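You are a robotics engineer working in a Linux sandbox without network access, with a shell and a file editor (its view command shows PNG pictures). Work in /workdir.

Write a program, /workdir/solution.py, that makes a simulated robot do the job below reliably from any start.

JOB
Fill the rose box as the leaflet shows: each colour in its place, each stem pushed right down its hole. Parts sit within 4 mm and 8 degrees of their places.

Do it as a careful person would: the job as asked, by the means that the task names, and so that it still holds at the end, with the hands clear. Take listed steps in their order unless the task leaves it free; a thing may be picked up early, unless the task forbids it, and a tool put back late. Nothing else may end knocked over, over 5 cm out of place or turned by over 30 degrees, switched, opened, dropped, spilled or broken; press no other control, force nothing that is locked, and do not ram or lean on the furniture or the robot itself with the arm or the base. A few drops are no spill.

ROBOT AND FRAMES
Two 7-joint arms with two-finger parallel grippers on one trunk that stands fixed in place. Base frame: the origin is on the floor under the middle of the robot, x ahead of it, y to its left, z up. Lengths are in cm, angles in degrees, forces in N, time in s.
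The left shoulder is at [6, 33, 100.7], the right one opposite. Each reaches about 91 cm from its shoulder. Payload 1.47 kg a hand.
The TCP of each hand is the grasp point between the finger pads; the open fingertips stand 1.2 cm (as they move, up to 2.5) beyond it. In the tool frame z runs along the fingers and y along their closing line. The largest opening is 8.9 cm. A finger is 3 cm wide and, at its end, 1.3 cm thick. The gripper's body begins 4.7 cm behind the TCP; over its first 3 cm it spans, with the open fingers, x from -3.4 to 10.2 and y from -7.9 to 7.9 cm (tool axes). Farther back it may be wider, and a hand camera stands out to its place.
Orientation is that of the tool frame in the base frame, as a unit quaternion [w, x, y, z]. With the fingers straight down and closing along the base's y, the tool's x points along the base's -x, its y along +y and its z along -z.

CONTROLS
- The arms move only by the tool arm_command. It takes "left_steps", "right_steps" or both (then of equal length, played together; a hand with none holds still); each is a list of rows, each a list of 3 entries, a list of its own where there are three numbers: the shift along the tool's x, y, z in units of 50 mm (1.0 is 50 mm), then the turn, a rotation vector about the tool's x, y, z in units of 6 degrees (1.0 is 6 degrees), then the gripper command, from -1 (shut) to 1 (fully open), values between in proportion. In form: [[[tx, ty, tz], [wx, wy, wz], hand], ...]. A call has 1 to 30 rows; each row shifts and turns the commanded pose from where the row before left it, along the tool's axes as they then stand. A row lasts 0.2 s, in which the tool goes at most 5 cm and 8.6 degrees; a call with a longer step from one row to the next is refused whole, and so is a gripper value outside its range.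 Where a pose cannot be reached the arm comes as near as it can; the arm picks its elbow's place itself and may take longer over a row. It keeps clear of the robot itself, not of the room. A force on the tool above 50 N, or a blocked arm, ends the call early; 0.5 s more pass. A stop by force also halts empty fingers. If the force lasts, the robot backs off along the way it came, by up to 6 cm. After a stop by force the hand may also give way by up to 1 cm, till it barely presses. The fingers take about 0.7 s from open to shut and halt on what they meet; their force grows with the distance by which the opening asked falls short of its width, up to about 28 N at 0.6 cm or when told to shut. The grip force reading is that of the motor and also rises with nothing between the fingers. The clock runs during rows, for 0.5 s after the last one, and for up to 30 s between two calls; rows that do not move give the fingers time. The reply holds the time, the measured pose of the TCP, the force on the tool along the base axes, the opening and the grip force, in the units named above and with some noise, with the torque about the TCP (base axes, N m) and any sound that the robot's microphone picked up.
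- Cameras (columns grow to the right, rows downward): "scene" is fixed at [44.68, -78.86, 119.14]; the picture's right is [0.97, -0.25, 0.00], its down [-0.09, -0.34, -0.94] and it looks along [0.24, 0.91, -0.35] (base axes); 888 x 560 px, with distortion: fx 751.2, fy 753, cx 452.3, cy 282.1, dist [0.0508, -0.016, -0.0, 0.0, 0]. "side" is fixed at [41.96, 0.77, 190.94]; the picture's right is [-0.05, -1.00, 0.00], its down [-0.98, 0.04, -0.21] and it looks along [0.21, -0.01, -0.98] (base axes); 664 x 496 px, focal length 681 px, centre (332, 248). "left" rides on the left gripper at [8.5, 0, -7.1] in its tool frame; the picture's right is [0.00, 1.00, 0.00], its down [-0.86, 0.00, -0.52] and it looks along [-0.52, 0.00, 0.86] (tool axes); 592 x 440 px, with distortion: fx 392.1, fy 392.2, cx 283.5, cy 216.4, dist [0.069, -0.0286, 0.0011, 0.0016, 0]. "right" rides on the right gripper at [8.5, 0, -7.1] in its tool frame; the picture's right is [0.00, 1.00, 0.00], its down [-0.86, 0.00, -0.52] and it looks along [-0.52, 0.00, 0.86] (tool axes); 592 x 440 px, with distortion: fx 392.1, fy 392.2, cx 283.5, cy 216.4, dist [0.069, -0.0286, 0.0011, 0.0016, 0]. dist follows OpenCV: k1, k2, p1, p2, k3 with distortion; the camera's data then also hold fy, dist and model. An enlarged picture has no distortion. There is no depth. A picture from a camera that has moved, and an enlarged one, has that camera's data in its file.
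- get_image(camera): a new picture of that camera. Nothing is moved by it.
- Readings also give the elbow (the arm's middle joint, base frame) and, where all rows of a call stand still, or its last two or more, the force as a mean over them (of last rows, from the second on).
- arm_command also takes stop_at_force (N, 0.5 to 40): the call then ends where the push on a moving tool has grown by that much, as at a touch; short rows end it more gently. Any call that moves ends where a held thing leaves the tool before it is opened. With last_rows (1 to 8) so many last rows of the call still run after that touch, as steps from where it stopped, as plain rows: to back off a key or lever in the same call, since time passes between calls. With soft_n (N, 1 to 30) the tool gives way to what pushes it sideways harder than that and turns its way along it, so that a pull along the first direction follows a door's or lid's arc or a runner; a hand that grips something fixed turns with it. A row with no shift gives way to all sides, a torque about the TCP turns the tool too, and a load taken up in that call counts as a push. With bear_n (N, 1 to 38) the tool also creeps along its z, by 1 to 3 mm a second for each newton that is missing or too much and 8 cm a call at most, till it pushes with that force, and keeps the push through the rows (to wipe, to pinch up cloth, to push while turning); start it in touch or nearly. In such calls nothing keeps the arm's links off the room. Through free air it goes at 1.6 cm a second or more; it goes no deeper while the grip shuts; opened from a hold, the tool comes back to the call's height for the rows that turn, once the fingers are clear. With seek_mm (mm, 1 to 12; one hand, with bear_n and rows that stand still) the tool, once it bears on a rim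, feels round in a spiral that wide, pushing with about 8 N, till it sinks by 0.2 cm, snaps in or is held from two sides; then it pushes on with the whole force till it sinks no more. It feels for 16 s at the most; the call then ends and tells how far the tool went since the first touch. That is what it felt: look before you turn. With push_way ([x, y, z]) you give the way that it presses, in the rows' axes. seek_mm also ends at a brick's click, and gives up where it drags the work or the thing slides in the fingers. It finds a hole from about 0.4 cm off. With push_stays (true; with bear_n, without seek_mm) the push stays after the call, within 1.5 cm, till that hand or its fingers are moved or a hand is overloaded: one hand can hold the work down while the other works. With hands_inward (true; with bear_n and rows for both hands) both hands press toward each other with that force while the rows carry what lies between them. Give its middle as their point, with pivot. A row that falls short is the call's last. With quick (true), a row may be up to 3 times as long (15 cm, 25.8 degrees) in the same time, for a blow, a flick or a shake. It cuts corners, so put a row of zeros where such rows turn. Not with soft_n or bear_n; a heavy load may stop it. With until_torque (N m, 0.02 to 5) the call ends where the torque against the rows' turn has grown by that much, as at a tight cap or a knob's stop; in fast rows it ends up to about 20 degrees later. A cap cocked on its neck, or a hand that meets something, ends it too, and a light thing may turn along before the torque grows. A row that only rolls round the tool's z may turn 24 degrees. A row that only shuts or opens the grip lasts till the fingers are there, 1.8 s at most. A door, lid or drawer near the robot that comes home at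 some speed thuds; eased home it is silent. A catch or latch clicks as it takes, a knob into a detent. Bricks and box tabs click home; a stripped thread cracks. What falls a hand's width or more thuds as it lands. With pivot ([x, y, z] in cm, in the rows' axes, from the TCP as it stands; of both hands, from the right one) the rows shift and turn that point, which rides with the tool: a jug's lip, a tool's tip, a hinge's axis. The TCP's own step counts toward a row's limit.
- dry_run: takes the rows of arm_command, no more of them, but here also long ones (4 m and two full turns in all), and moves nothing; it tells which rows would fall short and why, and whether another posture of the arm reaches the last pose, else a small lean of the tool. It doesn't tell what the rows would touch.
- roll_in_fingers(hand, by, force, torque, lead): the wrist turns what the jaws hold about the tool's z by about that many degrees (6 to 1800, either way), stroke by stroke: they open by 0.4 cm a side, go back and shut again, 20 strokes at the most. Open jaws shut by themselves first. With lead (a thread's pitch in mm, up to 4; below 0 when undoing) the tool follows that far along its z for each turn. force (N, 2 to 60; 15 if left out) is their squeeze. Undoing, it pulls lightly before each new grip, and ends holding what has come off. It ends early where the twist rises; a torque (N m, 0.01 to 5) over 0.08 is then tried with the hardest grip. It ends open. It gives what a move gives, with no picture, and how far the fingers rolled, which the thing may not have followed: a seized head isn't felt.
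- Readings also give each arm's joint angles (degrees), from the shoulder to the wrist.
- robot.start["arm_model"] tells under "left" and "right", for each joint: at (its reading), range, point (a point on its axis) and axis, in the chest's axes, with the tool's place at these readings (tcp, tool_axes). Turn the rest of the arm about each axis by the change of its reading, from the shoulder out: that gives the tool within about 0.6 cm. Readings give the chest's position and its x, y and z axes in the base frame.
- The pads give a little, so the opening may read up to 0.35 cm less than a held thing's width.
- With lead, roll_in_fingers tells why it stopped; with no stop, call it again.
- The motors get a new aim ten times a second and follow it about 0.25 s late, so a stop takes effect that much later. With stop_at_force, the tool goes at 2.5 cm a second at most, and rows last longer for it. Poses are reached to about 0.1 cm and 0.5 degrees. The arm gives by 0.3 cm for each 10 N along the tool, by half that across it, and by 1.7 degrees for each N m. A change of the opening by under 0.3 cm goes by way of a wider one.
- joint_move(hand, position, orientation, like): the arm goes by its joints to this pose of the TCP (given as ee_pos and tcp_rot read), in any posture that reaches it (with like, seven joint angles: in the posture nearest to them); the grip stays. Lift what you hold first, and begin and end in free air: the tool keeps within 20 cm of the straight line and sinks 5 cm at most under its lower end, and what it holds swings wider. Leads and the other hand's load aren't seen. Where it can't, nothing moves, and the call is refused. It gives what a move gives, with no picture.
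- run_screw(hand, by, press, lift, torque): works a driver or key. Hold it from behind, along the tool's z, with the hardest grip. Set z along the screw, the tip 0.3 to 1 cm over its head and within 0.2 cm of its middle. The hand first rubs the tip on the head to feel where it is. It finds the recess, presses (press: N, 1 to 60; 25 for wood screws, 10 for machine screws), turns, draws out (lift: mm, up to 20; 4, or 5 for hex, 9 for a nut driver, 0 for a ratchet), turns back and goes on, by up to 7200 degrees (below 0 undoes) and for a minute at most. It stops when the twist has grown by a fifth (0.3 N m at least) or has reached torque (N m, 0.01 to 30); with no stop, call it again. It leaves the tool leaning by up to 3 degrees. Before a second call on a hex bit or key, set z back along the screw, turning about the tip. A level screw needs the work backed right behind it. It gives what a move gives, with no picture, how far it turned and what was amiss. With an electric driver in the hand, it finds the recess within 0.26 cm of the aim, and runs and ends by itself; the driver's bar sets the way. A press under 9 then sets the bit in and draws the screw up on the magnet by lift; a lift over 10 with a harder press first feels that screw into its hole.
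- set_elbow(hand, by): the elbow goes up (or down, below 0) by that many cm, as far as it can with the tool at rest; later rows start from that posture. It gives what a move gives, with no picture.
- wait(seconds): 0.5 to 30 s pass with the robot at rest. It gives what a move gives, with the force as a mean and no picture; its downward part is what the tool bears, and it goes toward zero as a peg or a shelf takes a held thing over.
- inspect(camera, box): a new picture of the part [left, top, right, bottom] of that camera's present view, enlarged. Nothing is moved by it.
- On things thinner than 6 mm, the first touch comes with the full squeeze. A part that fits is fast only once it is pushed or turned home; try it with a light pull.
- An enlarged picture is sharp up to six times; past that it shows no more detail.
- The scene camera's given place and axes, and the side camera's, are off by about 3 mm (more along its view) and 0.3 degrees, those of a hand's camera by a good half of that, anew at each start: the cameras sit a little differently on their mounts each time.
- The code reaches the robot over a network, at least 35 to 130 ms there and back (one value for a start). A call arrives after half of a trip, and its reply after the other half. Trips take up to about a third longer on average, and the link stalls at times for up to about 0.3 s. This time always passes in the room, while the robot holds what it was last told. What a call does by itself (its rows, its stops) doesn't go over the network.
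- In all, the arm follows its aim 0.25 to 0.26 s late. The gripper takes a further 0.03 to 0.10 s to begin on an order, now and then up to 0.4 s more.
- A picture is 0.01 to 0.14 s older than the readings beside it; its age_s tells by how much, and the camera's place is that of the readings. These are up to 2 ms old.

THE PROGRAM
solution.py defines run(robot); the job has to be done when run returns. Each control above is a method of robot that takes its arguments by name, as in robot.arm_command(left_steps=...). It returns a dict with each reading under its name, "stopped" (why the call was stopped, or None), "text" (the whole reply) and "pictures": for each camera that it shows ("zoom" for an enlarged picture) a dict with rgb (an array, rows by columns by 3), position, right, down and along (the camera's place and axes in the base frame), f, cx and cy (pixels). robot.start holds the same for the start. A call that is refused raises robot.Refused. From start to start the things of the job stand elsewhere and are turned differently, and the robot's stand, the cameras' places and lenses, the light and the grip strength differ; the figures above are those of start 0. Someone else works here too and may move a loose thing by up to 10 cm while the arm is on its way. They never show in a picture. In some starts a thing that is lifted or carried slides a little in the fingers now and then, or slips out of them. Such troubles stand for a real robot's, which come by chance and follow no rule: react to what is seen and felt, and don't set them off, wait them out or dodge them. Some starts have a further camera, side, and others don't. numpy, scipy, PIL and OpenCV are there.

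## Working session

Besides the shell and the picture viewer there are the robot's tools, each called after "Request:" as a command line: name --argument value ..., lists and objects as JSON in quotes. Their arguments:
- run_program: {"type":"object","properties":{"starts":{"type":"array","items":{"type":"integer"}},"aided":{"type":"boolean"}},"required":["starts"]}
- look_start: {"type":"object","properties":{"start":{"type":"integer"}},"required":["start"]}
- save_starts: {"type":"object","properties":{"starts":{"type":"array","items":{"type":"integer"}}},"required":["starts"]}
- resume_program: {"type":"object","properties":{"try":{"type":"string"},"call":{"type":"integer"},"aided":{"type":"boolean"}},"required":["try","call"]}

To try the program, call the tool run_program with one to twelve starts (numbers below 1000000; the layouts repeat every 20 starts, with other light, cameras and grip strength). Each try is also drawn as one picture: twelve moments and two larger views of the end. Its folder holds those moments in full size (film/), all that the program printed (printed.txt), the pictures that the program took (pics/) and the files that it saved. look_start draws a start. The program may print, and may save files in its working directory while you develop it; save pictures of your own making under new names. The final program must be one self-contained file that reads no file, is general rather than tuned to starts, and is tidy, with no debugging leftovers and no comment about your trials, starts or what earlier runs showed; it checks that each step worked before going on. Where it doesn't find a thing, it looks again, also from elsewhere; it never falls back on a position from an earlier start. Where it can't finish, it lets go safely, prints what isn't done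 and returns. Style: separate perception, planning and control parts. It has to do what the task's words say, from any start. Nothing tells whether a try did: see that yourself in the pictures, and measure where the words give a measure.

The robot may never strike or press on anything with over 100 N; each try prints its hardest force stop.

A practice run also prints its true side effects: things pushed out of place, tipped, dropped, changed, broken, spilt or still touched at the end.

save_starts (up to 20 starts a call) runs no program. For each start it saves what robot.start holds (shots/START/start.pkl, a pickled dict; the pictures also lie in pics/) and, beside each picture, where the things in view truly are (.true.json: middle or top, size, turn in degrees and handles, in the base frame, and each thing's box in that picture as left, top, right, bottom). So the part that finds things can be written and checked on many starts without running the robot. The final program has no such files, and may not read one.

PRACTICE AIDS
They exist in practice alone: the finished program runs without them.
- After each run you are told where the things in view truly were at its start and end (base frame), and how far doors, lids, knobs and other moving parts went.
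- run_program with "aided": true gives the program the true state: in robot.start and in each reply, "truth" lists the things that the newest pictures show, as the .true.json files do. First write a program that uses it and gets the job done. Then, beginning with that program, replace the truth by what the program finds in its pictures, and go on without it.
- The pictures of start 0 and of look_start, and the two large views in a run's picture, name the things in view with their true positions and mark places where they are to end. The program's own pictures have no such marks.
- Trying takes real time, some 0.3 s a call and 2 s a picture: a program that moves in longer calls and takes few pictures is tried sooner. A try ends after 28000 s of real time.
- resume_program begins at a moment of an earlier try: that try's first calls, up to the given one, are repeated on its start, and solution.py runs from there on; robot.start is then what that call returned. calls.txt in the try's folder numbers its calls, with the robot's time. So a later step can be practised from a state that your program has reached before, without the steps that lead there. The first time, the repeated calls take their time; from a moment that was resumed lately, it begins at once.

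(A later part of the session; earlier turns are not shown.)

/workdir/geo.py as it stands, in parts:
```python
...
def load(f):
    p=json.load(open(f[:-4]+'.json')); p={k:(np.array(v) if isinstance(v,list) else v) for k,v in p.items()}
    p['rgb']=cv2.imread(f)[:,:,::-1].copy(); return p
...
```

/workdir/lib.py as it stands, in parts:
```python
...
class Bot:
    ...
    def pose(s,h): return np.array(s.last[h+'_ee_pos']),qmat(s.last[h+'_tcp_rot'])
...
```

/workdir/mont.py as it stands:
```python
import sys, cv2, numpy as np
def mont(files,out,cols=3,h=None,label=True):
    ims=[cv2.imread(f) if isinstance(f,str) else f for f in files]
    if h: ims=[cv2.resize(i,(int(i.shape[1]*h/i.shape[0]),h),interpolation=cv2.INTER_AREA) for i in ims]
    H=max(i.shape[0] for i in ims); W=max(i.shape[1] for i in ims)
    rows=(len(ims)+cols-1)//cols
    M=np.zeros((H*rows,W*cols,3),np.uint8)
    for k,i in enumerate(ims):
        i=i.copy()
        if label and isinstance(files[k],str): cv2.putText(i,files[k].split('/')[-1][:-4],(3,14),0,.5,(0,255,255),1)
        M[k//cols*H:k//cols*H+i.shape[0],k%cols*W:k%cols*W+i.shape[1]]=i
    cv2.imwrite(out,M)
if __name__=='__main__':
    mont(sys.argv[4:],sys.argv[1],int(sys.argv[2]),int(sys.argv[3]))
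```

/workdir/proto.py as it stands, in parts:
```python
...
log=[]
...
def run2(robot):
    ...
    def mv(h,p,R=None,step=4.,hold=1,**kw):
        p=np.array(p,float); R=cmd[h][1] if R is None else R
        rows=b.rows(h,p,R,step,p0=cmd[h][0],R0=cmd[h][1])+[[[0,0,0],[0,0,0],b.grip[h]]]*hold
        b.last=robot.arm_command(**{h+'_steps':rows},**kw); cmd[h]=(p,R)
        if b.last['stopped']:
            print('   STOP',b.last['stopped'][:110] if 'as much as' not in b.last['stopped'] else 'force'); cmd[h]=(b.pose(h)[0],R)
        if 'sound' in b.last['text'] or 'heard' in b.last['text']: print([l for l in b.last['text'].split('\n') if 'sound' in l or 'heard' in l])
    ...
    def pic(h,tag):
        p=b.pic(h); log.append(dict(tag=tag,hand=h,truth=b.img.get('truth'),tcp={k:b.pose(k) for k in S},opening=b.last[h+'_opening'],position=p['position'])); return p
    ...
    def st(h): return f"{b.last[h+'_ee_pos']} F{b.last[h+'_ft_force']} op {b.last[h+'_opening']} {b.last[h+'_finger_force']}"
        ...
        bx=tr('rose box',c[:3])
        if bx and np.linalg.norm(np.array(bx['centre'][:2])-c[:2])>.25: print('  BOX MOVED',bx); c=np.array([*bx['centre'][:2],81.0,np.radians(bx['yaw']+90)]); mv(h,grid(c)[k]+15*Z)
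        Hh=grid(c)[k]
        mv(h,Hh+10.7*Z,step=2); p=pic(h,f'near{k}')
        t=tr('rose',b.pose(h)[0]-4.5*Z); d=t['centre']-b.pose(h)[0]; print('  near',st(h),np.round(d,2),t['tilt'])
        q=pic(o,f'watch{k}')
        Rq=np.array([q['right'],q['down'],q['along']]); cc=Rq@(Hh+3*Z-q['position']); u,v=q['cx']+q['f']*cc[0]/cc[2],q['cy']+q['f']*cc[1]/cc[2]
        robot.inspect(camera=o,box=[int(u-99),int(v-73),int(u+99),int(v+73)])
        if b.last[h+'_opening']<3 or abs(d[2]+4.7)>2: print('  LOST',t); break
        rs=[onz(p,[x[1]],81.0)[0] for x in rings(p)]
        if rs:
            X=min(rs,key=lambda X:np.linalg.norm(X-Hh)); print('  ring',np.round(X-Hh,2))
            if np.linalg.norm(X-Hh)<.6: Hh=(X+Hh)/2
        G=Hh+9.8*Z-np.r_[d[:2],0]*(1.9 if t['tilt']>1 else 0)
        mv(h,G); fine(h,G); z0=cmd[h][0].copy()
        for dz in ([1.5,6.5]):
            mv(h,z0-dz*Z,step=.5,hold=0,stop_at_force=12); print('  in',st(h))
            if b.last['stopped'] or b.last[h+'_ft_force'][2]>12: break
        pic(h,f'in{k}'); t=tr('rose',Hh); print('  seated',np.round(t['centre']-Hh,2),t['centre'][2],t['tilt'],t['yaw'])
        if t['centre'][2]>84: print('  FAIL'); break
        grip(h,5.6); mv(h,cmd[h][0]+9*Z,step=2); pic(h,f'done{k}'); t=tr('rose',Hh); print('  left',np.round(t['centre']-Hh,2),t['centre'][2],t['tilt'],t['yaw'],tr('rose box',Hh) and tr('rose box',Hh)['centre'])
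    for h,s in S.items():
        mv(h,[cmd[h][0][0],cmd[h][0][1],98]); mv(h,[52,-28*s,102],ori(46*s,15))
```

```bash
cd /workdir; for s in 1 8; do echo START $s; tail -12 runs/007_start$s/log.txt | cut -c1-150; done; echo START 2; head -26 runs/007_start2/log.txt | grep -v -E "ring|STOP| in " | cut -c1-150; python3 - <<'E'
import re,glob
for f in sorted(glob.glob('/workdir/runs/007*/log.txt')):
    t=open(f).read()
    print(f[14:26],[ '/'.join(re.findall(r'(?:lift|over|near) .*\] (\d+)',b)) for b in t.split('== ')[1:]], re.findall(r'MOVED.*',t), set(re.findall(r'STOP (.*)',t)))
E
```

```text
START 1
  left [-0.  -0.  -0.5] 80.5 0 -90.0 [69.6, 0.4, 78.3]
== hole 0 left red rose [65.7 27.9 84.4]
  grip [65.67, 27.93, 84.41] F[0.3, 0.5, 0.3] op 4.47 28.0
  lift [65.57, 27.98, 95.97] F[0.2, -0.3, 0.0] op 4.47 27.9 [ 0.03 -0.08 -4.77] 0
  over [72.51, 10.0, 96.02] F[0.6, 0.6, 0.6] op 4.46 27.5 [-0.11 -0.3  -4.62] 5
  near [72.5, 9.98, 91.71] F[0.4, 0.8, 0.3] op 4.46 27.0 [-0.1  -0.28 -4.61] 5
  ring [0.05 0.   0.  ]
  in [72.92, 10.43, 90.05] F[-0.3, 0.3, 9.2] op 4.46 27.0
   STOP force
  in [73.3, 10.27, 90.01] F[-0.3, -1.0, 2.2] op 4.38 26.9
  seated [0.28 0.1  4.5 ] 85.5 7 -85.0
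  FAIL
START 8
  left [-0.04  0.12 -0.5 ] 80.5 0 -92.0 [67.1, -0.7, 78.3]
== hole 3 right pink rose [ 70.4 -20.7  84.4]
  grip [70.47, -20.74, 84.44] F[0.3, -0.8, 0.4] op 4.44 27.9
  lift [70.43, -20.88, 95.88] F[0.2, 1.2, 0.0] op 4.44 27.6 [-0.03 -0.12 -4.68] 1
  over [69.89, -10.45, 96.01] F[0.1, -0.8, 0.3] op 4.44 27.5 [ 0.01 -0.05 -4.71] 1
  near [70.12, -10.3, 91.7] F[0.3, 0.2, -0.2] op 4.44 28.0 [-0.02 -0.1  -4.7 ] 1
  ring [ 0.15 -0.47  0.  ]
  in [70.11, -10.44, 90.19] F[-0.6, -0.1, 9.9] op 4.44 28.2
   STOP force
  in [70.42, -10.12, 90.12] F[-0.3, -0.2, 1.3] op 4.44 27.0
  seated [0.16 0.24 4.5 ] 85.5 4 -92.0
  FAIL
START 2
== hole 1 left pink rose [62.2 19.9 84.4]
  grip [62.2, 19.89, 84.41] F[0.8, -0.4, 0.8] op 4.47 27.8
  lift [62.33, 19.84, 95.87] F[0.1, 0.0, 0.1] op 4.47 27.6 [-0.03  0.06 -4.67] 1
  over [69.76, 3.25, 95.92] F[0.2, 0.7, 0.3] op 4.41 26.8 [ 0.04  0.15 -4.62] 3
  near [69.82, 3.29, 91.61] F[0.1, 0.3, -0.2] op 4.41 26.1 [ 0.08  0.11 -4.61] 2
  seated [-0.06 -0.15 -0.5 ] 80.5 2 -82.0
  left [-0.06 -0.15 -0.5 ] 80.5 0 -82.0 [66.6, 0.0, 78.3]
== hole 0 left red rose [62.  27.4 84.4]
  grip [62.07, 27.36, 84.48] F[-0.2, 0.4, 0.1] op 4.5 28.1
  lift [62.04, 27.49, 95.86] F[0.1, 0.1, -0.2] op 4.5 27.5 [-0.04  0.01 -4.76] 0
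  over [69.83, 9.76, 96.08] F[-0.9, -0.3, -0.3] op 4.37 26.8 [-0.03  0.04 -4.68] 1
  near [69.69, 9.73, 91.8] F[-0.5, 0.6, -0.2] op 4.37 26.4 [ 0.01 -0.03 -4.8 ] 1
  seated [-0.05 -0.05 -0.5 ] 80.5 0 -80.0
  left [-0.05 -0.05 -0.5 ] 80.5 0 -80.0 [66.6, 0.0, 78.3]
== hole 2 right white rose [ 63.  -20.1  84.4]
  grip [63.02, -20.08, 84.36] F[0.4, 0.2, 0.1] op 4.46 27.4
  lift [62.82, -20.14, 96.03] F[-0.1, -0.9, 0.4] op 4.46 27.9 [-0.02 -0.06 -4.63] 1
  over [69.74, -3.28, 96.14] F[0.2, 0.1, 0.5] op 4.45 27.4 [ 0.26 -0.22 -4.54] 5
  near [69.76, -3.3, 91.98] F[0.0, 0.7, -0.8] op 4.45 28.0 [ 0.24 -0.2  -4.48] 5
007_start1/l ['0/0/0', '0/5/5'] [] {'force'}
007_start11/ ['1/1/1', '0/0/0', '0/0/0', '0/0/0', '0/0/0', '0/1/1', '0/0/0', '0/0/0'] [] {'force'}
007_start12/ ['1/1/1', '1/1/1', '1/1/1', '0/0/0', '1/1/1', '1/1/1', '0/0/0', '0/0/0'] [] {'force'}
007_start2/l ['1/3/2', '0/1/1', '1/5/5', '0/0/0', '0/1/1', '0/0/0', '0/0/0', '0/0/0'] [] {'force'}
007_start3/l ['0/0/0', '0/0/0', '0/1/1', '1/1/1', '1/0/0', '0/0/0', '0/0/0', '0/0/0'] [] {'force'}
007_start6/l ['1/1/1', '1/1/1', '0/0/0', '1/1/1', '0/0/0', '1/1/1', '0/0/0', '0/0/0'] [] {'force'}
007_start8/l ['1/1/1', '1/1/1', '0/0/0', '1/1/1'] [] {'force'}
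007_start9/l ['1/1/1', '0/0/0', '0/0/0', '1/1/1', '1/1/1', '1/1/1', '1/1/1', '1/1/1'] [] {'force'}
```

```bash
cd /workdir; cat > data.py <<'E'
import pickle,glob,re,os
from geo import *
def dataset(d):
    log=pickle.load(open(d+'/log.pkl','rb'))
    fs=[f for f in sorted(glob.glob(d+'/pics/*.png')) if not os.path.basename(f).startswith('000_')]
    out=[];i=0
    for f in fs:
        if 'zoom' in f: e=dict(out[-1]); e['tag']='zoom'+e['tag'][5:]
        else: e=log[i]; i+=1
        e['file']=f; out.append(e)
    return out
def get(d,tag,hand=None): return [e for e in dataset(d) if re.fullmatch(tag,e['tag']) and hand in(None,e['hand'])]
E
python3 - <<'E'
from data import *
from mont import mont
F=[]
for s,tags in ((2,['stand','leaflet','pre2','grip2','near2']),(2,['watch2','zoom2','done2','near5','zoom5']),(8,['stand','leaflet','pre2','near3','zoom3']),(12,['stand','leaflet','pre4','near7','zoom7'])):
    for t in tags: F.append(get(f'runs/007_start{s}',t)[0]['file'])
mont(F,'pics/m.jpg',5,300)
E
```

```text
(no output)
```

View /workdir/pics/m.jpg

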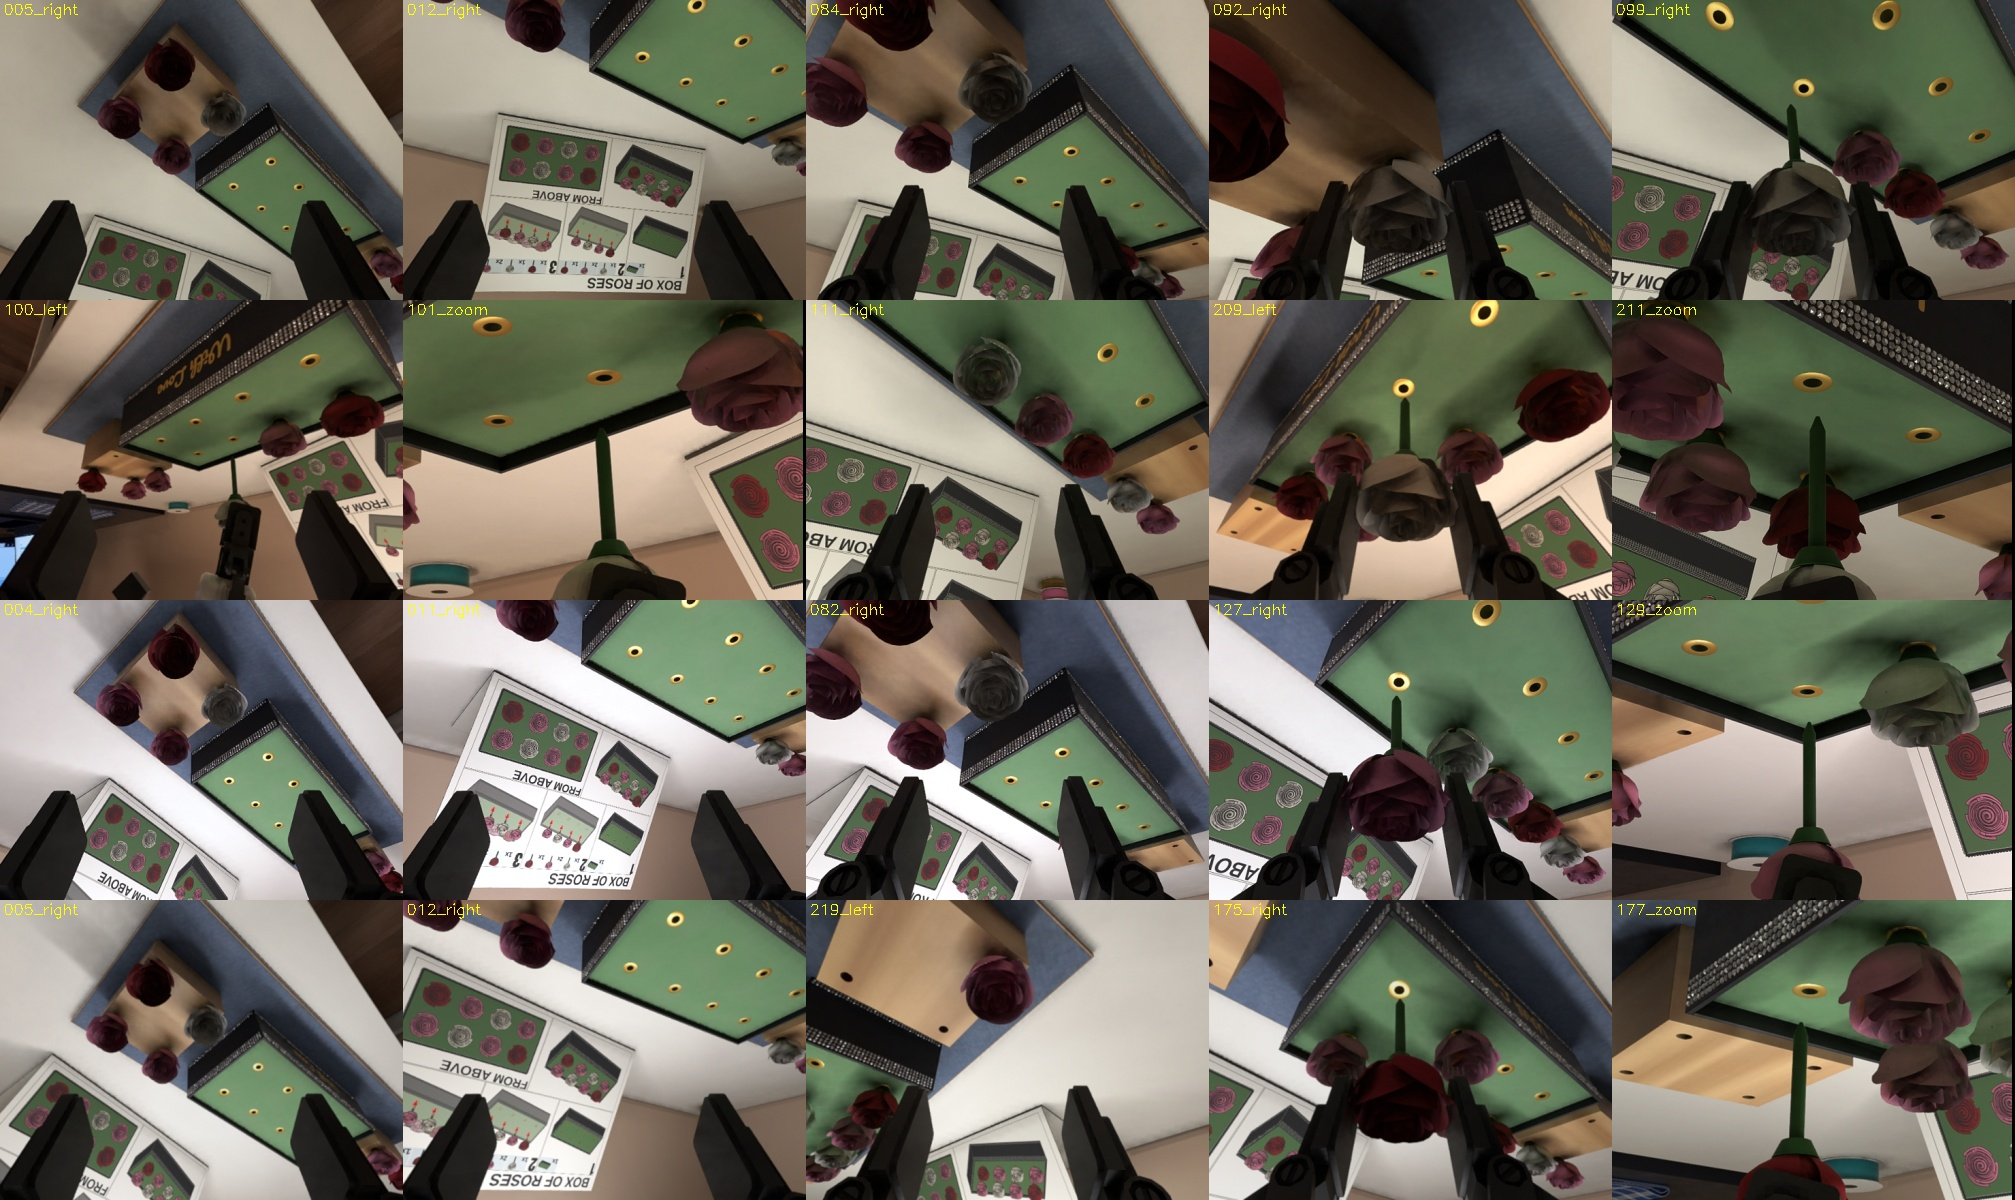

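```bash
cd /workdir; python3 - <<'E'
s=open('proto.py').read()
s=s.replace("""        pic(h,f'in{k}')""","""        if b.pose(h)[0][2]>88.5:
            b.last=robot.arm_command(**{h+'_steps':[[[0,0,0],[0,0,0],-1]]*3},bear_n=8,seek_mm=7,push_way=(R.T@-Z).tolist()); print('  SEEK',st(h),b.last['stopped'],b.last['text'].split('\\n')[-1]); cmd[h]=(b.pose(h)[0],R)
            mv(h,[*cmd[h][0][:2],84.5],step=.5,hold=0,stop_at_force=12); print('  in',st(h))
        pic(h,f'in{k}')""")
s=s.replace("if np.linalg.norm(X-Hh)<.6: Hh=(X+Hh)/2","pass")
s=s.replace("print('  LOST',t); break","print('  LOST',t); pic('right','lost'); robot.get_image(camera='scene'); break")
open('proto.py','w').write(s)
E
cat lib.py geo.py proto.py > solution.py
```

```text
(no output)
```

Request:
run_program --starts '[1,4,5,7,10,13,14,15,16,17,18,19]' --aided true

```text
start 1: the program ran to its end; ended at 241 s after 224 calls; force stops 0; side effects: none; picture: runs/008_start1/film.png
truly, at the start (base frame, cm): rose box middle [69.5, 0.4, 78.3], turned -90.0 degrees; red rose middle [65.4, -27.1, 79.7], turned -90.0 degrees; pink rose middle [65.7, 20.4, 79.7], turned -90.0 degrees; white rose middle [73.7, 20.3, 79.7], turned -90.0 degrees; pink rose middle [73.4, -19.7, 79.7], turned -90.0 degrees; pink rose middle [73.7, 27.8, 79.7], turned -90.0 degrees; white rose middle [65.4, -19.6, 79.7], turned -90.0 degrees; pink rose middle [73.4, -27.2, 79.7], turned -90.0 degrees; red rose middle [65.7, 27.9, 79.7], turned -90.0 degrees; flower stand middle [69.7, 24.1, 77.5], turned -90.0 degrees
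truly, at the end (base frame, cm): rose box middle [69.6, 0.5, 78.3], turned -90.0 degrees; red rose middle [66.4, -9.2, 80.5], turned -90.0 degrees; pink rose middle [72.9, 3.7, 80.5], turned -77.0 degrees; white rose middle [66.4, 3.6, 80.5], turned -90.0 degrees; pink rose middle [72.7, -9.1, 80.5], turned -91.0 degrees; pink rose middle [66.4, 10.0, 80.5], turned -82.0 degrees; white rose middle [72.9, -2.7, 80.5], turned -97.0 degrees; pink rose middle [66.4, -2.8, 80.5], turned -90.0 degrees; red rose middle [72.9, 10.0, 80.5], turned -90.0 degrees; flower stand middle [69.4, -23.4, 77.5], turned -90.0 degrees; flower stand middle [69.7, 24.1, 77.5], turned -90.0 degrees; rose box project board middle [69.6, 0.4, 74.4], turned -90.0 degrees

start 4: the program ran to its end; ended at 224 s after 215 calls; force stops 0; side effects: none; picture: runs/008_start4/film.png
truly, at the start (base frame, cm): rose box middle [67.4, -1.1, 78.3], turned -90.0 degrees; red rose middle [63.3, -28.6, 79.7], turned -90.0 degrees; pink rose middle [63.5, 18.9, 79.7], turned -90.0 degrees; white rose middle [71.5, 18.9, 79.7], turned -90.0 degrees; pink rose middle [71.3, -21.1, 79.7], turned -90.0 degrees; pink rose middle [71.5, 26.4, 79.7], turned -90.0 degrees; white rose middle [63.3, -21.1, 79.7], turned -90.0 degrees; pink rose middle [71.3, -28.6, 79.7], turned -90.0 degrees; red rose middle [63.5, 26.4, 79.7], turned -90.0 degrees; flower stand middle [67.5, 22.7, 77.5], turned -90.0 degrees; rose box project board middle [67.4, -1.1, 74.4], turned -90.0 degrees
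truly, at the end (base frame, cm): rose box middle [67.4, -1.1, 78.3], turned -90.0 degrees; red rose middle [64.2, -10.7, 80.5], turned -90.0 degrees; pink rose middle [70.7, 2.1, 80.5], turned -90.0 degrees; white rose middle [64.3, 2.1, 80.5], turned -90.0 degrees; pink rose middle [70.6, -10.7, 80.5], turned -90.0 degrees; pink rose middle [64.2, 8.4, 80.5], turned -90.0 degrees; white rose middle [70.6, -4.3, 80.5], turned -90.0 degrees; pink rose middle [64.2, -4.3, 80.5], turned -90.0 degrees; red rose middle [70.7, 8.4, 80.5], turned -90.0 degrees; flower stand middle [67.3, -24.8, 77.5], turned -90.0 degrees; flower stand middle [67.5, 22.6, 77.5], turned -90.0 degrees; rose box project board middle [67.4, -1.1, 74.4], turned -90.0 degrees

start 5: the program ran to its end; ended at 224 s after 218 calls; force stops 0; side effects: none; picture: runs/008_start5/film.png
truly, at the start (base frame, cm): rose box middle [67.2, 0.2, 78.3], turned -90.0 degrees; red rose middle [63.1, -27.3, 79.7], turned -90.0 degrees; pink rose middle [63.4, 20.2, 79.7], turned -90.0 degrees; white rose middle [71.4, 20.2, 79.7], turned -90.0 degrees; pink rose middle [71.1, -19.8, 79.7], turned -90.0 degrees; pink rose middle [71.4, 27.7, 79.7], turned -90.0 degrees; white rose middle [63.1, -19.8, 79.7], turned -90.0 degrees; pink rose middle [71.1, -27.3, 79.7], turned -90.0 degrees; red rose middle [63.4, 27.7, 79.7], turned -90.0 degrees; flower stand middle [67.4, 23.9, 77.5], turned -90.0 degrees
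truly, at the end (base frame, cm): rose box middle [67.3, 0.2, 78.3], turned -90.0 degrees; red rose middle [64.0, -9.4, 80.5], turned -90.0 degrees; pink rose middle [70.5, 3.4, 80.5], turned -90.0 degrees; white rose middle [64.1, 3.4, 80.5], turned -90.0 degrees; pink rose middle [70.5, -9.4, 80.5], turned -90.0 degrees; pink rose middle [64.1, 9.8, 80.5], turned -90.0 degrees; white rose middle [70.5, -3.0, 80.5], turned -90.0 degrees; pink rose middle [64.0, -3.0, 80.5], turned -90.0 degrees; red rose middle [70.5, 9.7, 80.5], turned -90.0 degrees; flower stand middle [67.1, -23.6, 77.5], turned -90.0 degrees; flower stand middle [67.4, 23.9, 77.5], turned -90.0 degrees; rose box project board middle [67.2, 0.2, 74.4], turned -90.0 degrees

start 7: the program ran to its end; ended at 229 s after 221 calls; force stops 0; side effects: none; picture: runs/008_start7/film.png
truly, at the start (base frame, cm): rose box middle [67.9, -0.2, 78.3], turned -86.0 degrees; red rose middle [65.8, -27.9, 79.7], turned -86.0 degrees; pink rose middle [62.6, 19.5, 79.7], turned -86.0 degrees; white rose middle [70.6, 20.0, 79.7], turned -86.0 degrees; pink rose middle [73.3, -19.9, 79.7], turned -86.0 degrees; pink rose middle [70.1, 27.5, 79.7], turned -86.0 degrees; white rose middle [65.3, -20.4, 79.7], turned -86.0 degrees; pink rose middle [73.8, -27.4, 79.7], turned -86.0 degrees; red rose middle [62.1, 27.0, 79.7], turned -86.0 degrees; flower stand middle [66.3, 23.5, 77.5], turned -86.0 degrees; rose box project board middle [67.9, -0.2, 74.4], turned -86.0 degrees
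truly, at the end (base frame, cm): rose box middle [67.9, -0.2, 78.3], turned -86.0 degrees; red rose middle [65.3, -10.0, 80.5], turned -78.0 degrees; pink rose middle [71.0, 3.2, 80.5], turned -86.0 degrees; white rose middle [64.5, 2.8, 80.5], turned -86.0 degrees; pink rose middle [71.8, -9.6, 80.5], turned -86.0 degrees; pink rose middle [64.0, 9.2, 80.5], turned -86.0 degrees; white rose middle [71.3, -3.2, 80.5], turned -77.0 degrees; pink rose middle [65.0, -3.6, 80.5], turned -86.0 degrees; red rose middle [70.5, 9.6, 80.5], turned -86.0 degrees; flower stand middle [66.3, 23.5, 77.5], turned -86.0 degrees; flower stand middle [69.5, -23.9, 77.5], turned -86.0 degrees; rose box project board middle [67.9, -0.2, 74.4], turned -86.0 degrees

start 10: the program ran to its end; ended at 230 s after 219 calls; force stops 0; side effects: none; picture: runs/008_start10/film.png
truly, at the start (base frame, cm): rose box middle [68.7, -0.4, 78.3], turned -94.0 degrees; red rose middle [62.7, -27.6, 79.7], turned -94.0 degrees; pink rose middle [66.2, 19.8, 79.7], turned -94.0 degrees; white rose middle [74.2, 19.2, 79.7], turned -94.0 degrees; pink rose middle [71.2, -20.7, 79.7], turned -94.0 degrees; pink rose middle [74.7, 26.7, 79.7], turned -94.0 degrees; white rose middle [63.2, -20.1, 79.7], turned -94.0 degrees; pink rose middle [70.6, -28.2, 79.7], turned -94.0 degrees; red rose middle [66.7, 27.3, 79.7], turned -94.0 degrees
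truly, at the end (base frame, cm): rose box middle [68.7, -0.4, 78.3], turned -94.0 degrees; red rose middle [64.9, -9.7, 80.5], turned -95.0 degrees; pink rose middle [72.2, 2.6, 80.5], turned -94.0 degrees; white rose middle [65.7, 3.0, 80.5], turned -94.0 degrees; pink rose middle [71.3, -10.2, 80.5], turned -94.0 degrees; pink rose middle [66.3, 9.4, 80.5], turned -94.0 degrees; white rose middle [71.8, -3.8, 80.5], turned -94.0 degrees; pink rose middle [65.3, -3.4, 80.5], turned -95.0 degrees; red rose middle [72.7, 8.9, 80.5], turned -94.0 degrees; flower stand middle [67.0, -24.1, 77.5], turned -94.0 degrees; flower stand middle [70.5, 23.3, 77.5], turned -94.0 degrees; rose box project board middle [68.7, -0.4, 74.4], turned -94.0 degrees

start 13: the program ran to its end; ended at 223 s after 213 calls; force stops 0; side effects: none; picture: runs/008_start13/film.png
truly, at the start (base frame, cm): rose box middle [66.5, -0.5, 78.3], turned -90.0 degrees; red rose middle [62.5, -28.0, 79.7], turned -90.0 degrees; pink rose middle [62.5, 19.5, 79.7], turned -90.0 degrees; white rose middle [70.5, 19.5, 79.7], turned -90.0 degrees; pink rose middle [70.5, -20.5, 79.7], turned -90.0 degrees; pink rose middle [70.5, 27.0, 79.7], turned -90.0 degrees; white rose middle [62.5, -20.5, 79.7], turned -90.0 degrees; pink rose middle [70.5, -28.0, 79.7], turned -90.0 degrees; red rose middle [62.5, 27.0, 79.7], turned -90.0 degrees
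truly, at the end (base frame, cm): rose box middle [66.5, -0.5, 78.3], turned -90.0 degrees; red rose middle [63.3, -10.1, 80.5], turned -90.0 degrees; pink rose middle [69.8, 2.7, 80.5], turned -90.0 degrees; white rose middle [63.3, 2.7, 80.5], turned -90.0 degrees; pink rose middle [69.7, -10.1, 80.5], turned -90.0 degrees; pink rose middle [63.3, 9.1, 80.5], turned -90.0 degrees; white rose middle [69.7, -3.8, 80.5], turned -90.0 degrees; pink rose middle [63.3, -3.7, 80.5], turned -90.0 degrees; red rose middle [69.8, 9.1, 80.5], turned -90.0 degrees; flower stand middle [66.5, -24.3, 77.5], turned -90.0 degrees; flower stand middle [66.5, 23.2, 77.5], turned -90.0 degrees; rose box project board middle [66.5, -0.5, 74.4], turned -90.0 degrees

start 14: the program ran to its end; ended at 228 s after 221 calls; force stops 0; side effects: none; picture: runs/008_start14/film.png
truly, at the start (base frame, cm): rose box middle [67.3, 0.4, 78.3], turned -89.0 degrees; red rose middle [64.0, -27.2, 79.7], turned -89.0 degrees; pink rose middle [62.7, 20.3, 79.7], turned -89.0 degrees; white rose middle [70.7, 20.5, 79.7], turned -89.0 degrees; pink rose middle [71.8, -19.5, 79.7], turned -89.0 degrees; pink rose middle [70.6, 28.0, 79.7], turned -89.0 degrees; white rose middle [63.8, -19.7, 79.7], turned -89.0 degrees; pink rose middle [72.0, -27.0, 79.7], turned -89.0 degrees; red rose middle [62.6, 27.8, 79.7], turned -89.0 degrees; flower stand middle [66.7, 24.1, 77.5], turned -89.0 degrees
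truly, at the end (base frame, cm): rose box middle [67.3, 0.4, 78.3], turned -89.0 degrees; red rose middle [64.3, -9.2, 80.5], turned -89.0 degrees; pink rose middle [70.5, 3.7, 80.5], turned -89.0 degrees; white rose middle [64.1, 3.5, 80.5], turned -89.0 degrees; pink rose middle [70.7, -9.1, 80.5], turned -88.0 degrees; pink rose middle [63.9, 9.9, 80.5], turned -89.0 degrees; white rose middle [70.6, -2.7, 80.5], turned -89.0 degrees; pink rose middle [64.2, -2.9, 80.5], turned -88.0 degrees; red rose middle [70.3, 10.1, 80.5], turned -88.0 degrees; flower stand middle [66.7, 24.2, 77.5], turned -89.0 degrees; flower stand middle [67.9, -23.4, 77.5], turned -89.0 degrees; rose box project board middle [67.3, 0.4, 74.4], turned -89.0 degrees

start 15: the program ran to its end; ended at 220 s after 215 calls; force stops 0; side effects: none; picture: runs/008_start15/film.png
truly, at the start (base frame, cm): rose box middle [67.4, -0.4, 78.3], turned -87.0 degrees; red rose middle [64.8, -28.0, 79.7], turned -87.0 degrees; pink rose middle [62.3, 19.4, 79.7], turned -87.0 degrees; white rose middle [70.3, 19.8, 79.7], turned -87.0 degrees; pink rose middle [72.4, -20.1, 79.7], turned -87.0 degrees; pink rose middle [69.9, 27.3, 79.7], turned -87.0 degrees; white rose middle [64.4, -20.5, 79.7], turned -87.0 degrees; pink rose middle [72.8, -27.6, 79.7], turned -87.0 degrees; red rose middle [61.9, 26.9, 79.7], turned -87.0 degrees; flower stand middle [66.1, 23.4, 77.5], turned -87.0 degrees
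truly, at the end (base frame, cm): rose box middle [67.4, -0.4, 78.3], turned -87.0 degrees; red rose middle [64.7, -10.1, 80.5], turned -87.0 degrees; pink rose middle [70.4, 2.9, 80.5], turned -87.0 degrees; white rose middle [64.0, 2.6, 80.5], turned -87.0 degrees; pink rose middle [71.1, -9.9, 80.5], turned -87.0 degrees; pink rose middle [63.7, 9.0, 80.5], turned -87.0 degrees; white rose middle [70.8, -3.5, 80.5], turned -87.0 degrees; pink rose middle [64.4, -3.8, 80.5], turned -87.0 degrees; red rose middle [70.1, 9.3, 80.5], turned -87.0 degrees; flower stand middle [66.1, 23.4, 77.5], turned -87.0 degrees; flower stand middle [68.6, -24.1, 77.5], turned -87.0 degrees; rose box project board middle [67.4, -0.4, 74.4], turned -87.0 degrees

start 16: the program ran to its end; ended at 248 s after 222 calls; force stops 0; side effects: none; picture: runs/008_start16/film.png
truly, at the start (base frame, cm): rose box middle [65.4, -0.7, 78.3], turned -93.0 degrees; red rose middle [60.0, -28.0, 79.7], turned -93.0 degrees; pink rose middle [62.5, 19.4, 79.7], turned -93.0 degrees; white rose middle [70.5, 19.0, 79.7], turned -93.0 degrees; pink rose middle [68.3, -20.9, 79.7], turned -93.0 degrees; pink rose middle [70.8, 26.5, 79.7], turned -93.0 degrees; white rose middle [60.4, -20.5, 79.7], turned -93.0 degrees; pink rose middle [68.0, -28.4, 79.7], turned -93.0 degrees; red rose middle [62.9, 26.9, 79.7], turned -93.0 degrees
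truly, at the end (base frame, cm): rose box middle [65.4, -0.7, 78.3], turned -93.0 degrees; red rose middle [61.7, -10.1, 80.5], turned -93.0 degrees; pink rose middle [68.8, 2.4, 80.5], turned -93.0 degrees; white rose middle [62.3, 2.7, 80.5], turned -93.0 degrees; pink rose middle [68.1, -10.4, 80.5], turned -93.0 degrees; pink rose middle [62.7, 9.0, 80.5], turned -94.0 degrees; white rose middle [68.5, -4.1, 80.5], turned -93.0 degrees; pink rose middle [62.1, -3.7, 80.5], turned -93.0 degrees; red rose middle [69.1, 8.8, 80.5], turned -93.0 degrees; flower stand middle [64.1, -24.4, 77.5], turned -92.0 degrees; flower stand middle [66.6, 23.0, 77.5], turned -93.0 degrees; rose box project board middle [65.4, -0.7, 74.4], turned -93.0 degrees

start 17: the program ran to its end; ended at 258 s after 231 calls; force stops 0; side effects: none; picture: runs/008_start17/film.png
truly, at the start (base frame, cm): rose box middle [67.1, -0.2, 78.3], turned -92.0 degrees; red rose middle [62.0, -27.5, 79.7], turned -92.0 degrees; pink rose middle [63.9, 20.0, 79.7], turned -92.0 degrees; white rose middle [71.9, 19.7, 79.7], turned -92.0 degrees; pink rose middle [70.3, -20.3, 79.7], turned -92.0 degrees; pink rose middle [72.2, 27.2, 79.7], turned -92.0 degrees; white rose middle [62.3, -20.0, 79.7], turned -92.0 degrees; pink rose middle [70.0, -27.8, 79.7], turned -92.0 degrees; red rose middle [64.2, 27.5, 79.7], turned -92.0 degrees; flower stand middle [68.1, 23.6, 77.5], turned -92.0 degrees
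truly, at the end (base frame, cm): rose box middle [67.1, -0.3, 78.3], turned -92.0 degrees; red rose middle [63.7, -9.7, 80.5], turned -93.0 degrees; pink rose middle [70.4, 2.8, 80.5], turned -94.0 degrees; white rose middle [64.0, 3.0, 80.5], turned -92.0 degrees; pink rose middle [70.0, -10.0, 80.5], turned -92.0 degrees; pink rose middle [64.2, 9.5, 80.5], turned -92.0 degrees; white rose middle [70.3, -3.6, 80.5], turned -92.0 degrees; pink rose middle [63.8, -3.3, 80.5], turned -93.0 degrees; red rose middle [70.7, 9.2, 80.5], turned -92.0 degrees; flower stand middle [66.2, -23.9, 77.5], turned -92.0 degrees; flower stand middle [68.1, 23.6, 77.5], turned -92.0 degrees; rose box project board middle [67.1, -0.2, 74.4], turned -92.0 degrees

start 18: the program ran to its end; ended at 235 s after 220 calls; force stops 0; side effects: none; picture: runs/008_start18/film.png
truly, at the start (base frame, cm): rose box middle [69.6, 0.0, 78.3], turned -91.0 degrees; red rose middle [65.2, -27.4, 79.7], turned -91.0 degrees; pink rose middle [65.8, 20.1, 79.7], turned -91.0 degrees; white rose middle [73.8, 20.0, 79.7], turned -91.0 degrees; pink rose middle [73.3, -20.0, 79.7], turned -91.0 degrees; pink rose middle [73.9, 27.5, 79.7], turned -91.0 degrees; white rose middle [65.3, -19.9, 79.7], turned -91.0 degrees; pink rose middle [73.2, -27.5, 79.7], turned -91.0 degrees; red rose middle [65.9, 27.6, 79.7], turned -91.0 degrees
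truly, at the end (base frame, cm): rose box middle [69.6, 0.1, 78.3], turned -91.0 degrees; red rose middle [66.3, -9.5, 80.5], turned -91.0 degrees; pink rose middle [72.9, 3.2, 80.5], turned -91.0 degrees; white rose middle [66.5, 3.3, 80.5], turned -91.0 degrees; pink rose middle [72.7, -9.5, 80.5], turned -91.0 degrees; pink rose middle [66.6, 9.7, 80.5], turned -91.0 degrees; white rose middle [72.8, -3.1, 80.5], turned -112.0 degrees; pink rose middle [66.4, -3.2, 80.5], turned -97.0 degrees; red rose middle [73.0, 9.6, 80.5], turned -91.0 degrees; flower stand middle [69.3, -23.7, 77.5], turned -91.0 degrees; flower stand middle [69.9, 23.8, 77.5], turned -91.0 degrees; rose box project board middle [69.6, 0.0, 74.4], turned -91.0 degrees

start 19: the program ran to its end; ended at 256 s after 230 calls; force stops 0; side effects: none; picture: runs/008_start19/film.png
truly, at the start (base frame, cm): rose box middle [66.4, -0.8, 78.3], turned -91.0 degrees; red rose middle [61.9, -28.2, 79.7], turned -91.0 degrees; pink rose middle [62.7, 19.3, 79.7], turned -91.0 degrees; white rose middle [70.7, 19.2, 79.7], turned -91.0 degrees; pink rose middle [70.0, -20.8, 79.7], turned -91.0 degrees; pink rose middle [70.8, 26.7, 79.7], turned -91.0 degrees; white rose middle [62.0, -20.7, 79.7], turned -91.0 degrees; pink rose middle [69.9, -28.3, 79.7], turned -91.0 degrees; red rose middle [62.8, 26.8, 79.7], turned -91.0 degrees; flower stand middle [66.8, 23.0, 77.5], turned -91.0 degrees
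truly, at the end (base frame, cm): rose box middle [66.4, -0.8, 78.3], turned -91.0 degrees; red rose middle [63.0, -10.3, 80.5], turned -91.0 degrees; pink rose middle [69.6, 2.4, 80.5], turned -109.0 degrees; white rose middle [63.3, 2.5, 80.5], turned -90.0 degrees; pink rose middle [69.4, -10.5, 80.5], turned -91.0 degrees; pink rose middle [63.4, 8.9, 80.5], turned -87.0 degrees; white rose middle [69.6, -4.0, 80.5], turned -92.0 degrees; pink rose middle [63.2, -4.0, 80.5], turned -91.0 degrees; red rose middle [69.8, 8.7, 80.5], turned -105.0 degrees; flower stand middle [66.0, -24.5, 77.5], turned -91.0 degrees; flower stand middle [66.7, 22.9, 77.5], turned -90.0 degrees; rose box project board middle [66.4, -0.8, 74.4], turned -91.0 degrees
```

```bash
cd /workdir; python3 - <<'E'
import re,glob
for f in sorted(glob.glob('/workdir/runs/008*/log.txt')):
    t=open(f).read()
    print(f[14:26],[ '/'.join(re.findall(r'(?:lift|over|near) .*\] (\d+)',b)) for b in t.split('== ')[1:]], re.findall(r'MOVED.*',t), set(re.findall(r'STOP (.*)',t)),re.findall(r'(?:SEEK|LOST|FAIL|sound|heard).*',t))
E
```

```text
008_start1/l ['1/4/4', '1/1/1', '0/0/0', '0/0/0', '0/0/0', '0/0/0', '0/0/0', '0/1/1'] [] {'force'} []
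008_start10/ ['0/0/0', '0/0/0', '0/0/0', '1/1/1', '0/0/0', '1/1/1', '1/1/1', '1/1/1'] [] {'force'} []
008_start13/ ['0/0/0', '0/0/0', '1/1/1', '0/0/0', '0/0/0', '0/0/0', '1/1/1', '0/0/0'] [] {'force'} []
008_start14/ ['0/0/0', '0/1/1', '1/1/1', '0/0/0', '0/0/0', '0/0/0', '0/0/0', '0/0/0'] [] {'force'} []
008_start15/ ['1/1/1', '0/0/0', '0/0/0', '0/0/0', '0/0/0', '0/0/0', '1/1/1', '0/0/0'] [] {'force'} []
008_start16/ ['0/1/1', '1/1/1', '1/1/1', '1/1/1', '1/1/1', '0/0/0', '0/0/0', '1/1/1'] [] {'force'} []
008_start17/ ['3/3/3', '0/0/0', '1/1/1', '1/1/1', '1/1/1', '1/1/1', '1/1/1', '1/1/1'] [] {'force'} []
008_start18/ ['0/0/0', '0/0/0', '0/0/0', '2/2/2', '1/1/1', '0/0/0', '0/0/0', '0/0/0'] [] {'force'} []
008_start19/ ['1/1/1', '0/2/2', '0/1/1', '1/1/1', '1/1/1', '0/0/0', '2/2/2', '1/1/1'] [] {'force'} ['SEEK [69.77, 1.34, 87.83] F[0.3, 1.1, 0.9] op 4.44 21.4 stopped in row 3 (left hand): it sank and bears again, or is held from two sides; the commanded pose is now the measured one stopped in row 3 (left hand): it sank and bears again, or is held from two sides; the commanded pose is now the measured one']
008_start4/l ['0/0/0', '0/0/0', '0/0/0', '1/1/1', '0/0/0', '1/1/1', '0/0/0', '1/1/1'] [] {'force'} []
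008_start5/l ['0/0/0', '0/0/0', '0/0/0', '0/0/0', '0/0/0', '0/0/0', '1/1/1', '0/0/0'] [] {'force'} []
008_start7/l ['0/0/0', '0/1/0', '0/0/1', '0/0/0', '0/0/0', '1/1/1', '0/0/0', '0/0/0'] [] {'force'} []
```

```bash
cd /workdir; head -24 runs/008_start19/log.txt | grep -v -E "ring|STOP" | cut -c1-110; grep -A9 "hole 2" runs/008_start18/log.txt | grep -v -E "ring|STOP| in " | cut -c1-110;  python3 - <<'E'
from data import *
from mont import mont
F=[]
for d in sorted(glob.glob('runs/00[678]_start*')):
    e=get(d,'stand')
    F+= [e[0]['file'],e[1]['file']]
print(len(F))
ims=[cv2.imread(f)[0:300,100:480] for f in F]
mont(ims,'pics/m.jpg',7,220)
E
```

```text
== hole 1 left pink rose [62.7 19.3 84.4]
  grip [62.73, 19.4, 84.35] F[0.3, -0.3, -0.6] op 4.5 22.3
  lift [62.71, 19.51, 96.05] F[-0.4, 0.2, 0.2] op 4.5 21.8 [ 0.09 -0.01 -4.65] 1
  over [69.62, 2.41, 95.9] F[0.3, -0.7, 0.7] op 4.5 21.8 [ 0.08 -0.01 -4.6 ] 1
  near [69.53, 2.41, 91.7] F[0.1, -0.3, 0.0] op 4.5 21.9 [ 0.07 -0.01 -4.6 ] 1
  in [69.92, 2.21, 90.12] F[-0.8, 0.0, 8.5] op 4.5 22.1
  in [70.15, 2.01, 89.95] F[-0.4, -0.1, 0.1] op 4.44 21.7
  SEEK [69.77, 1.34, 87.83] F[0.3, 1.1, 0.9] op 4.44 21.4 stopped in row 3 (left hand): it sank and bears agai
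  in [70.02, 1.22, 87.73] F[-0.2, 2.4, 0.8] op 4.44 21.4
  seated [ 0.24 -0.54  2.7 ] 83.7 11 -91.0
  left [-0.06  0.06 -0.5 ] 80.5 0 -108.0 [66.4, -0.8, 78.3]
== hole 0 left red rose [62.8 26.8 84.4]
  grip [62.8, 26.77, 84.39] F[-0.1, -0.4, -0.1] op 4.48 21.3
  lift [62.62, 26.45, 95.3] F[-0.6, -0.9, -0.8] op 4.48 20.9 [-0.02 -0.05 -4.7 ] 0
  over [69.6, 8.64, 96.05] F[0.5, -0.9, -0.5] op 4.39 20.8 [-0.1  -0.04 -4.55] 2
  near [69.62, 8.55, 91.69] F[-0.8, 0.7, 0.1] op 4.39 20.3 [-0.12 -0.05 -4.59] 2
  in [70.1, 8.77, 89.38] F[-0.6, 1.5, 0.4] op 4.39 21.0
  in [70.26, 8.61, 86.79] F[-1.8, -1.1, 0.7] op 4.36 20.5
  seated [ 0.23 -0.04  1.3 ] 82.3 4 -101.0
== hole 2 right white rose [ 65.3 -19.9  84.4]
  grip [65.28, -19.91, 84.4] F[-0.1, 1.0, -0.2] op 4.48 27.7
  lift [65.3, -19.83, 95.82] F[0.6, 0.7, 0.0] op 4.48 27.4 [ 0.    0.03 -4.72] 0
  over [72.86, -3.35, 95.84] F[-0.4, 0.7, -0.3] op 4.48 27.5 [-0.06  0.05 -4.64] 0
  near [72.94, -3.28, 91.71] F[-0.8, 0.4, 0.4] op 4.48 28.5 [-0.04  0.08 -4.71] 0
  seated [-0.14 -0.14  2.3 ] 83.3 6 -100.0
  left [ 0.06  0.16 -0.5 ] 80.5 0 -112.0 [69.6, 0.1, 78.3]
42
```

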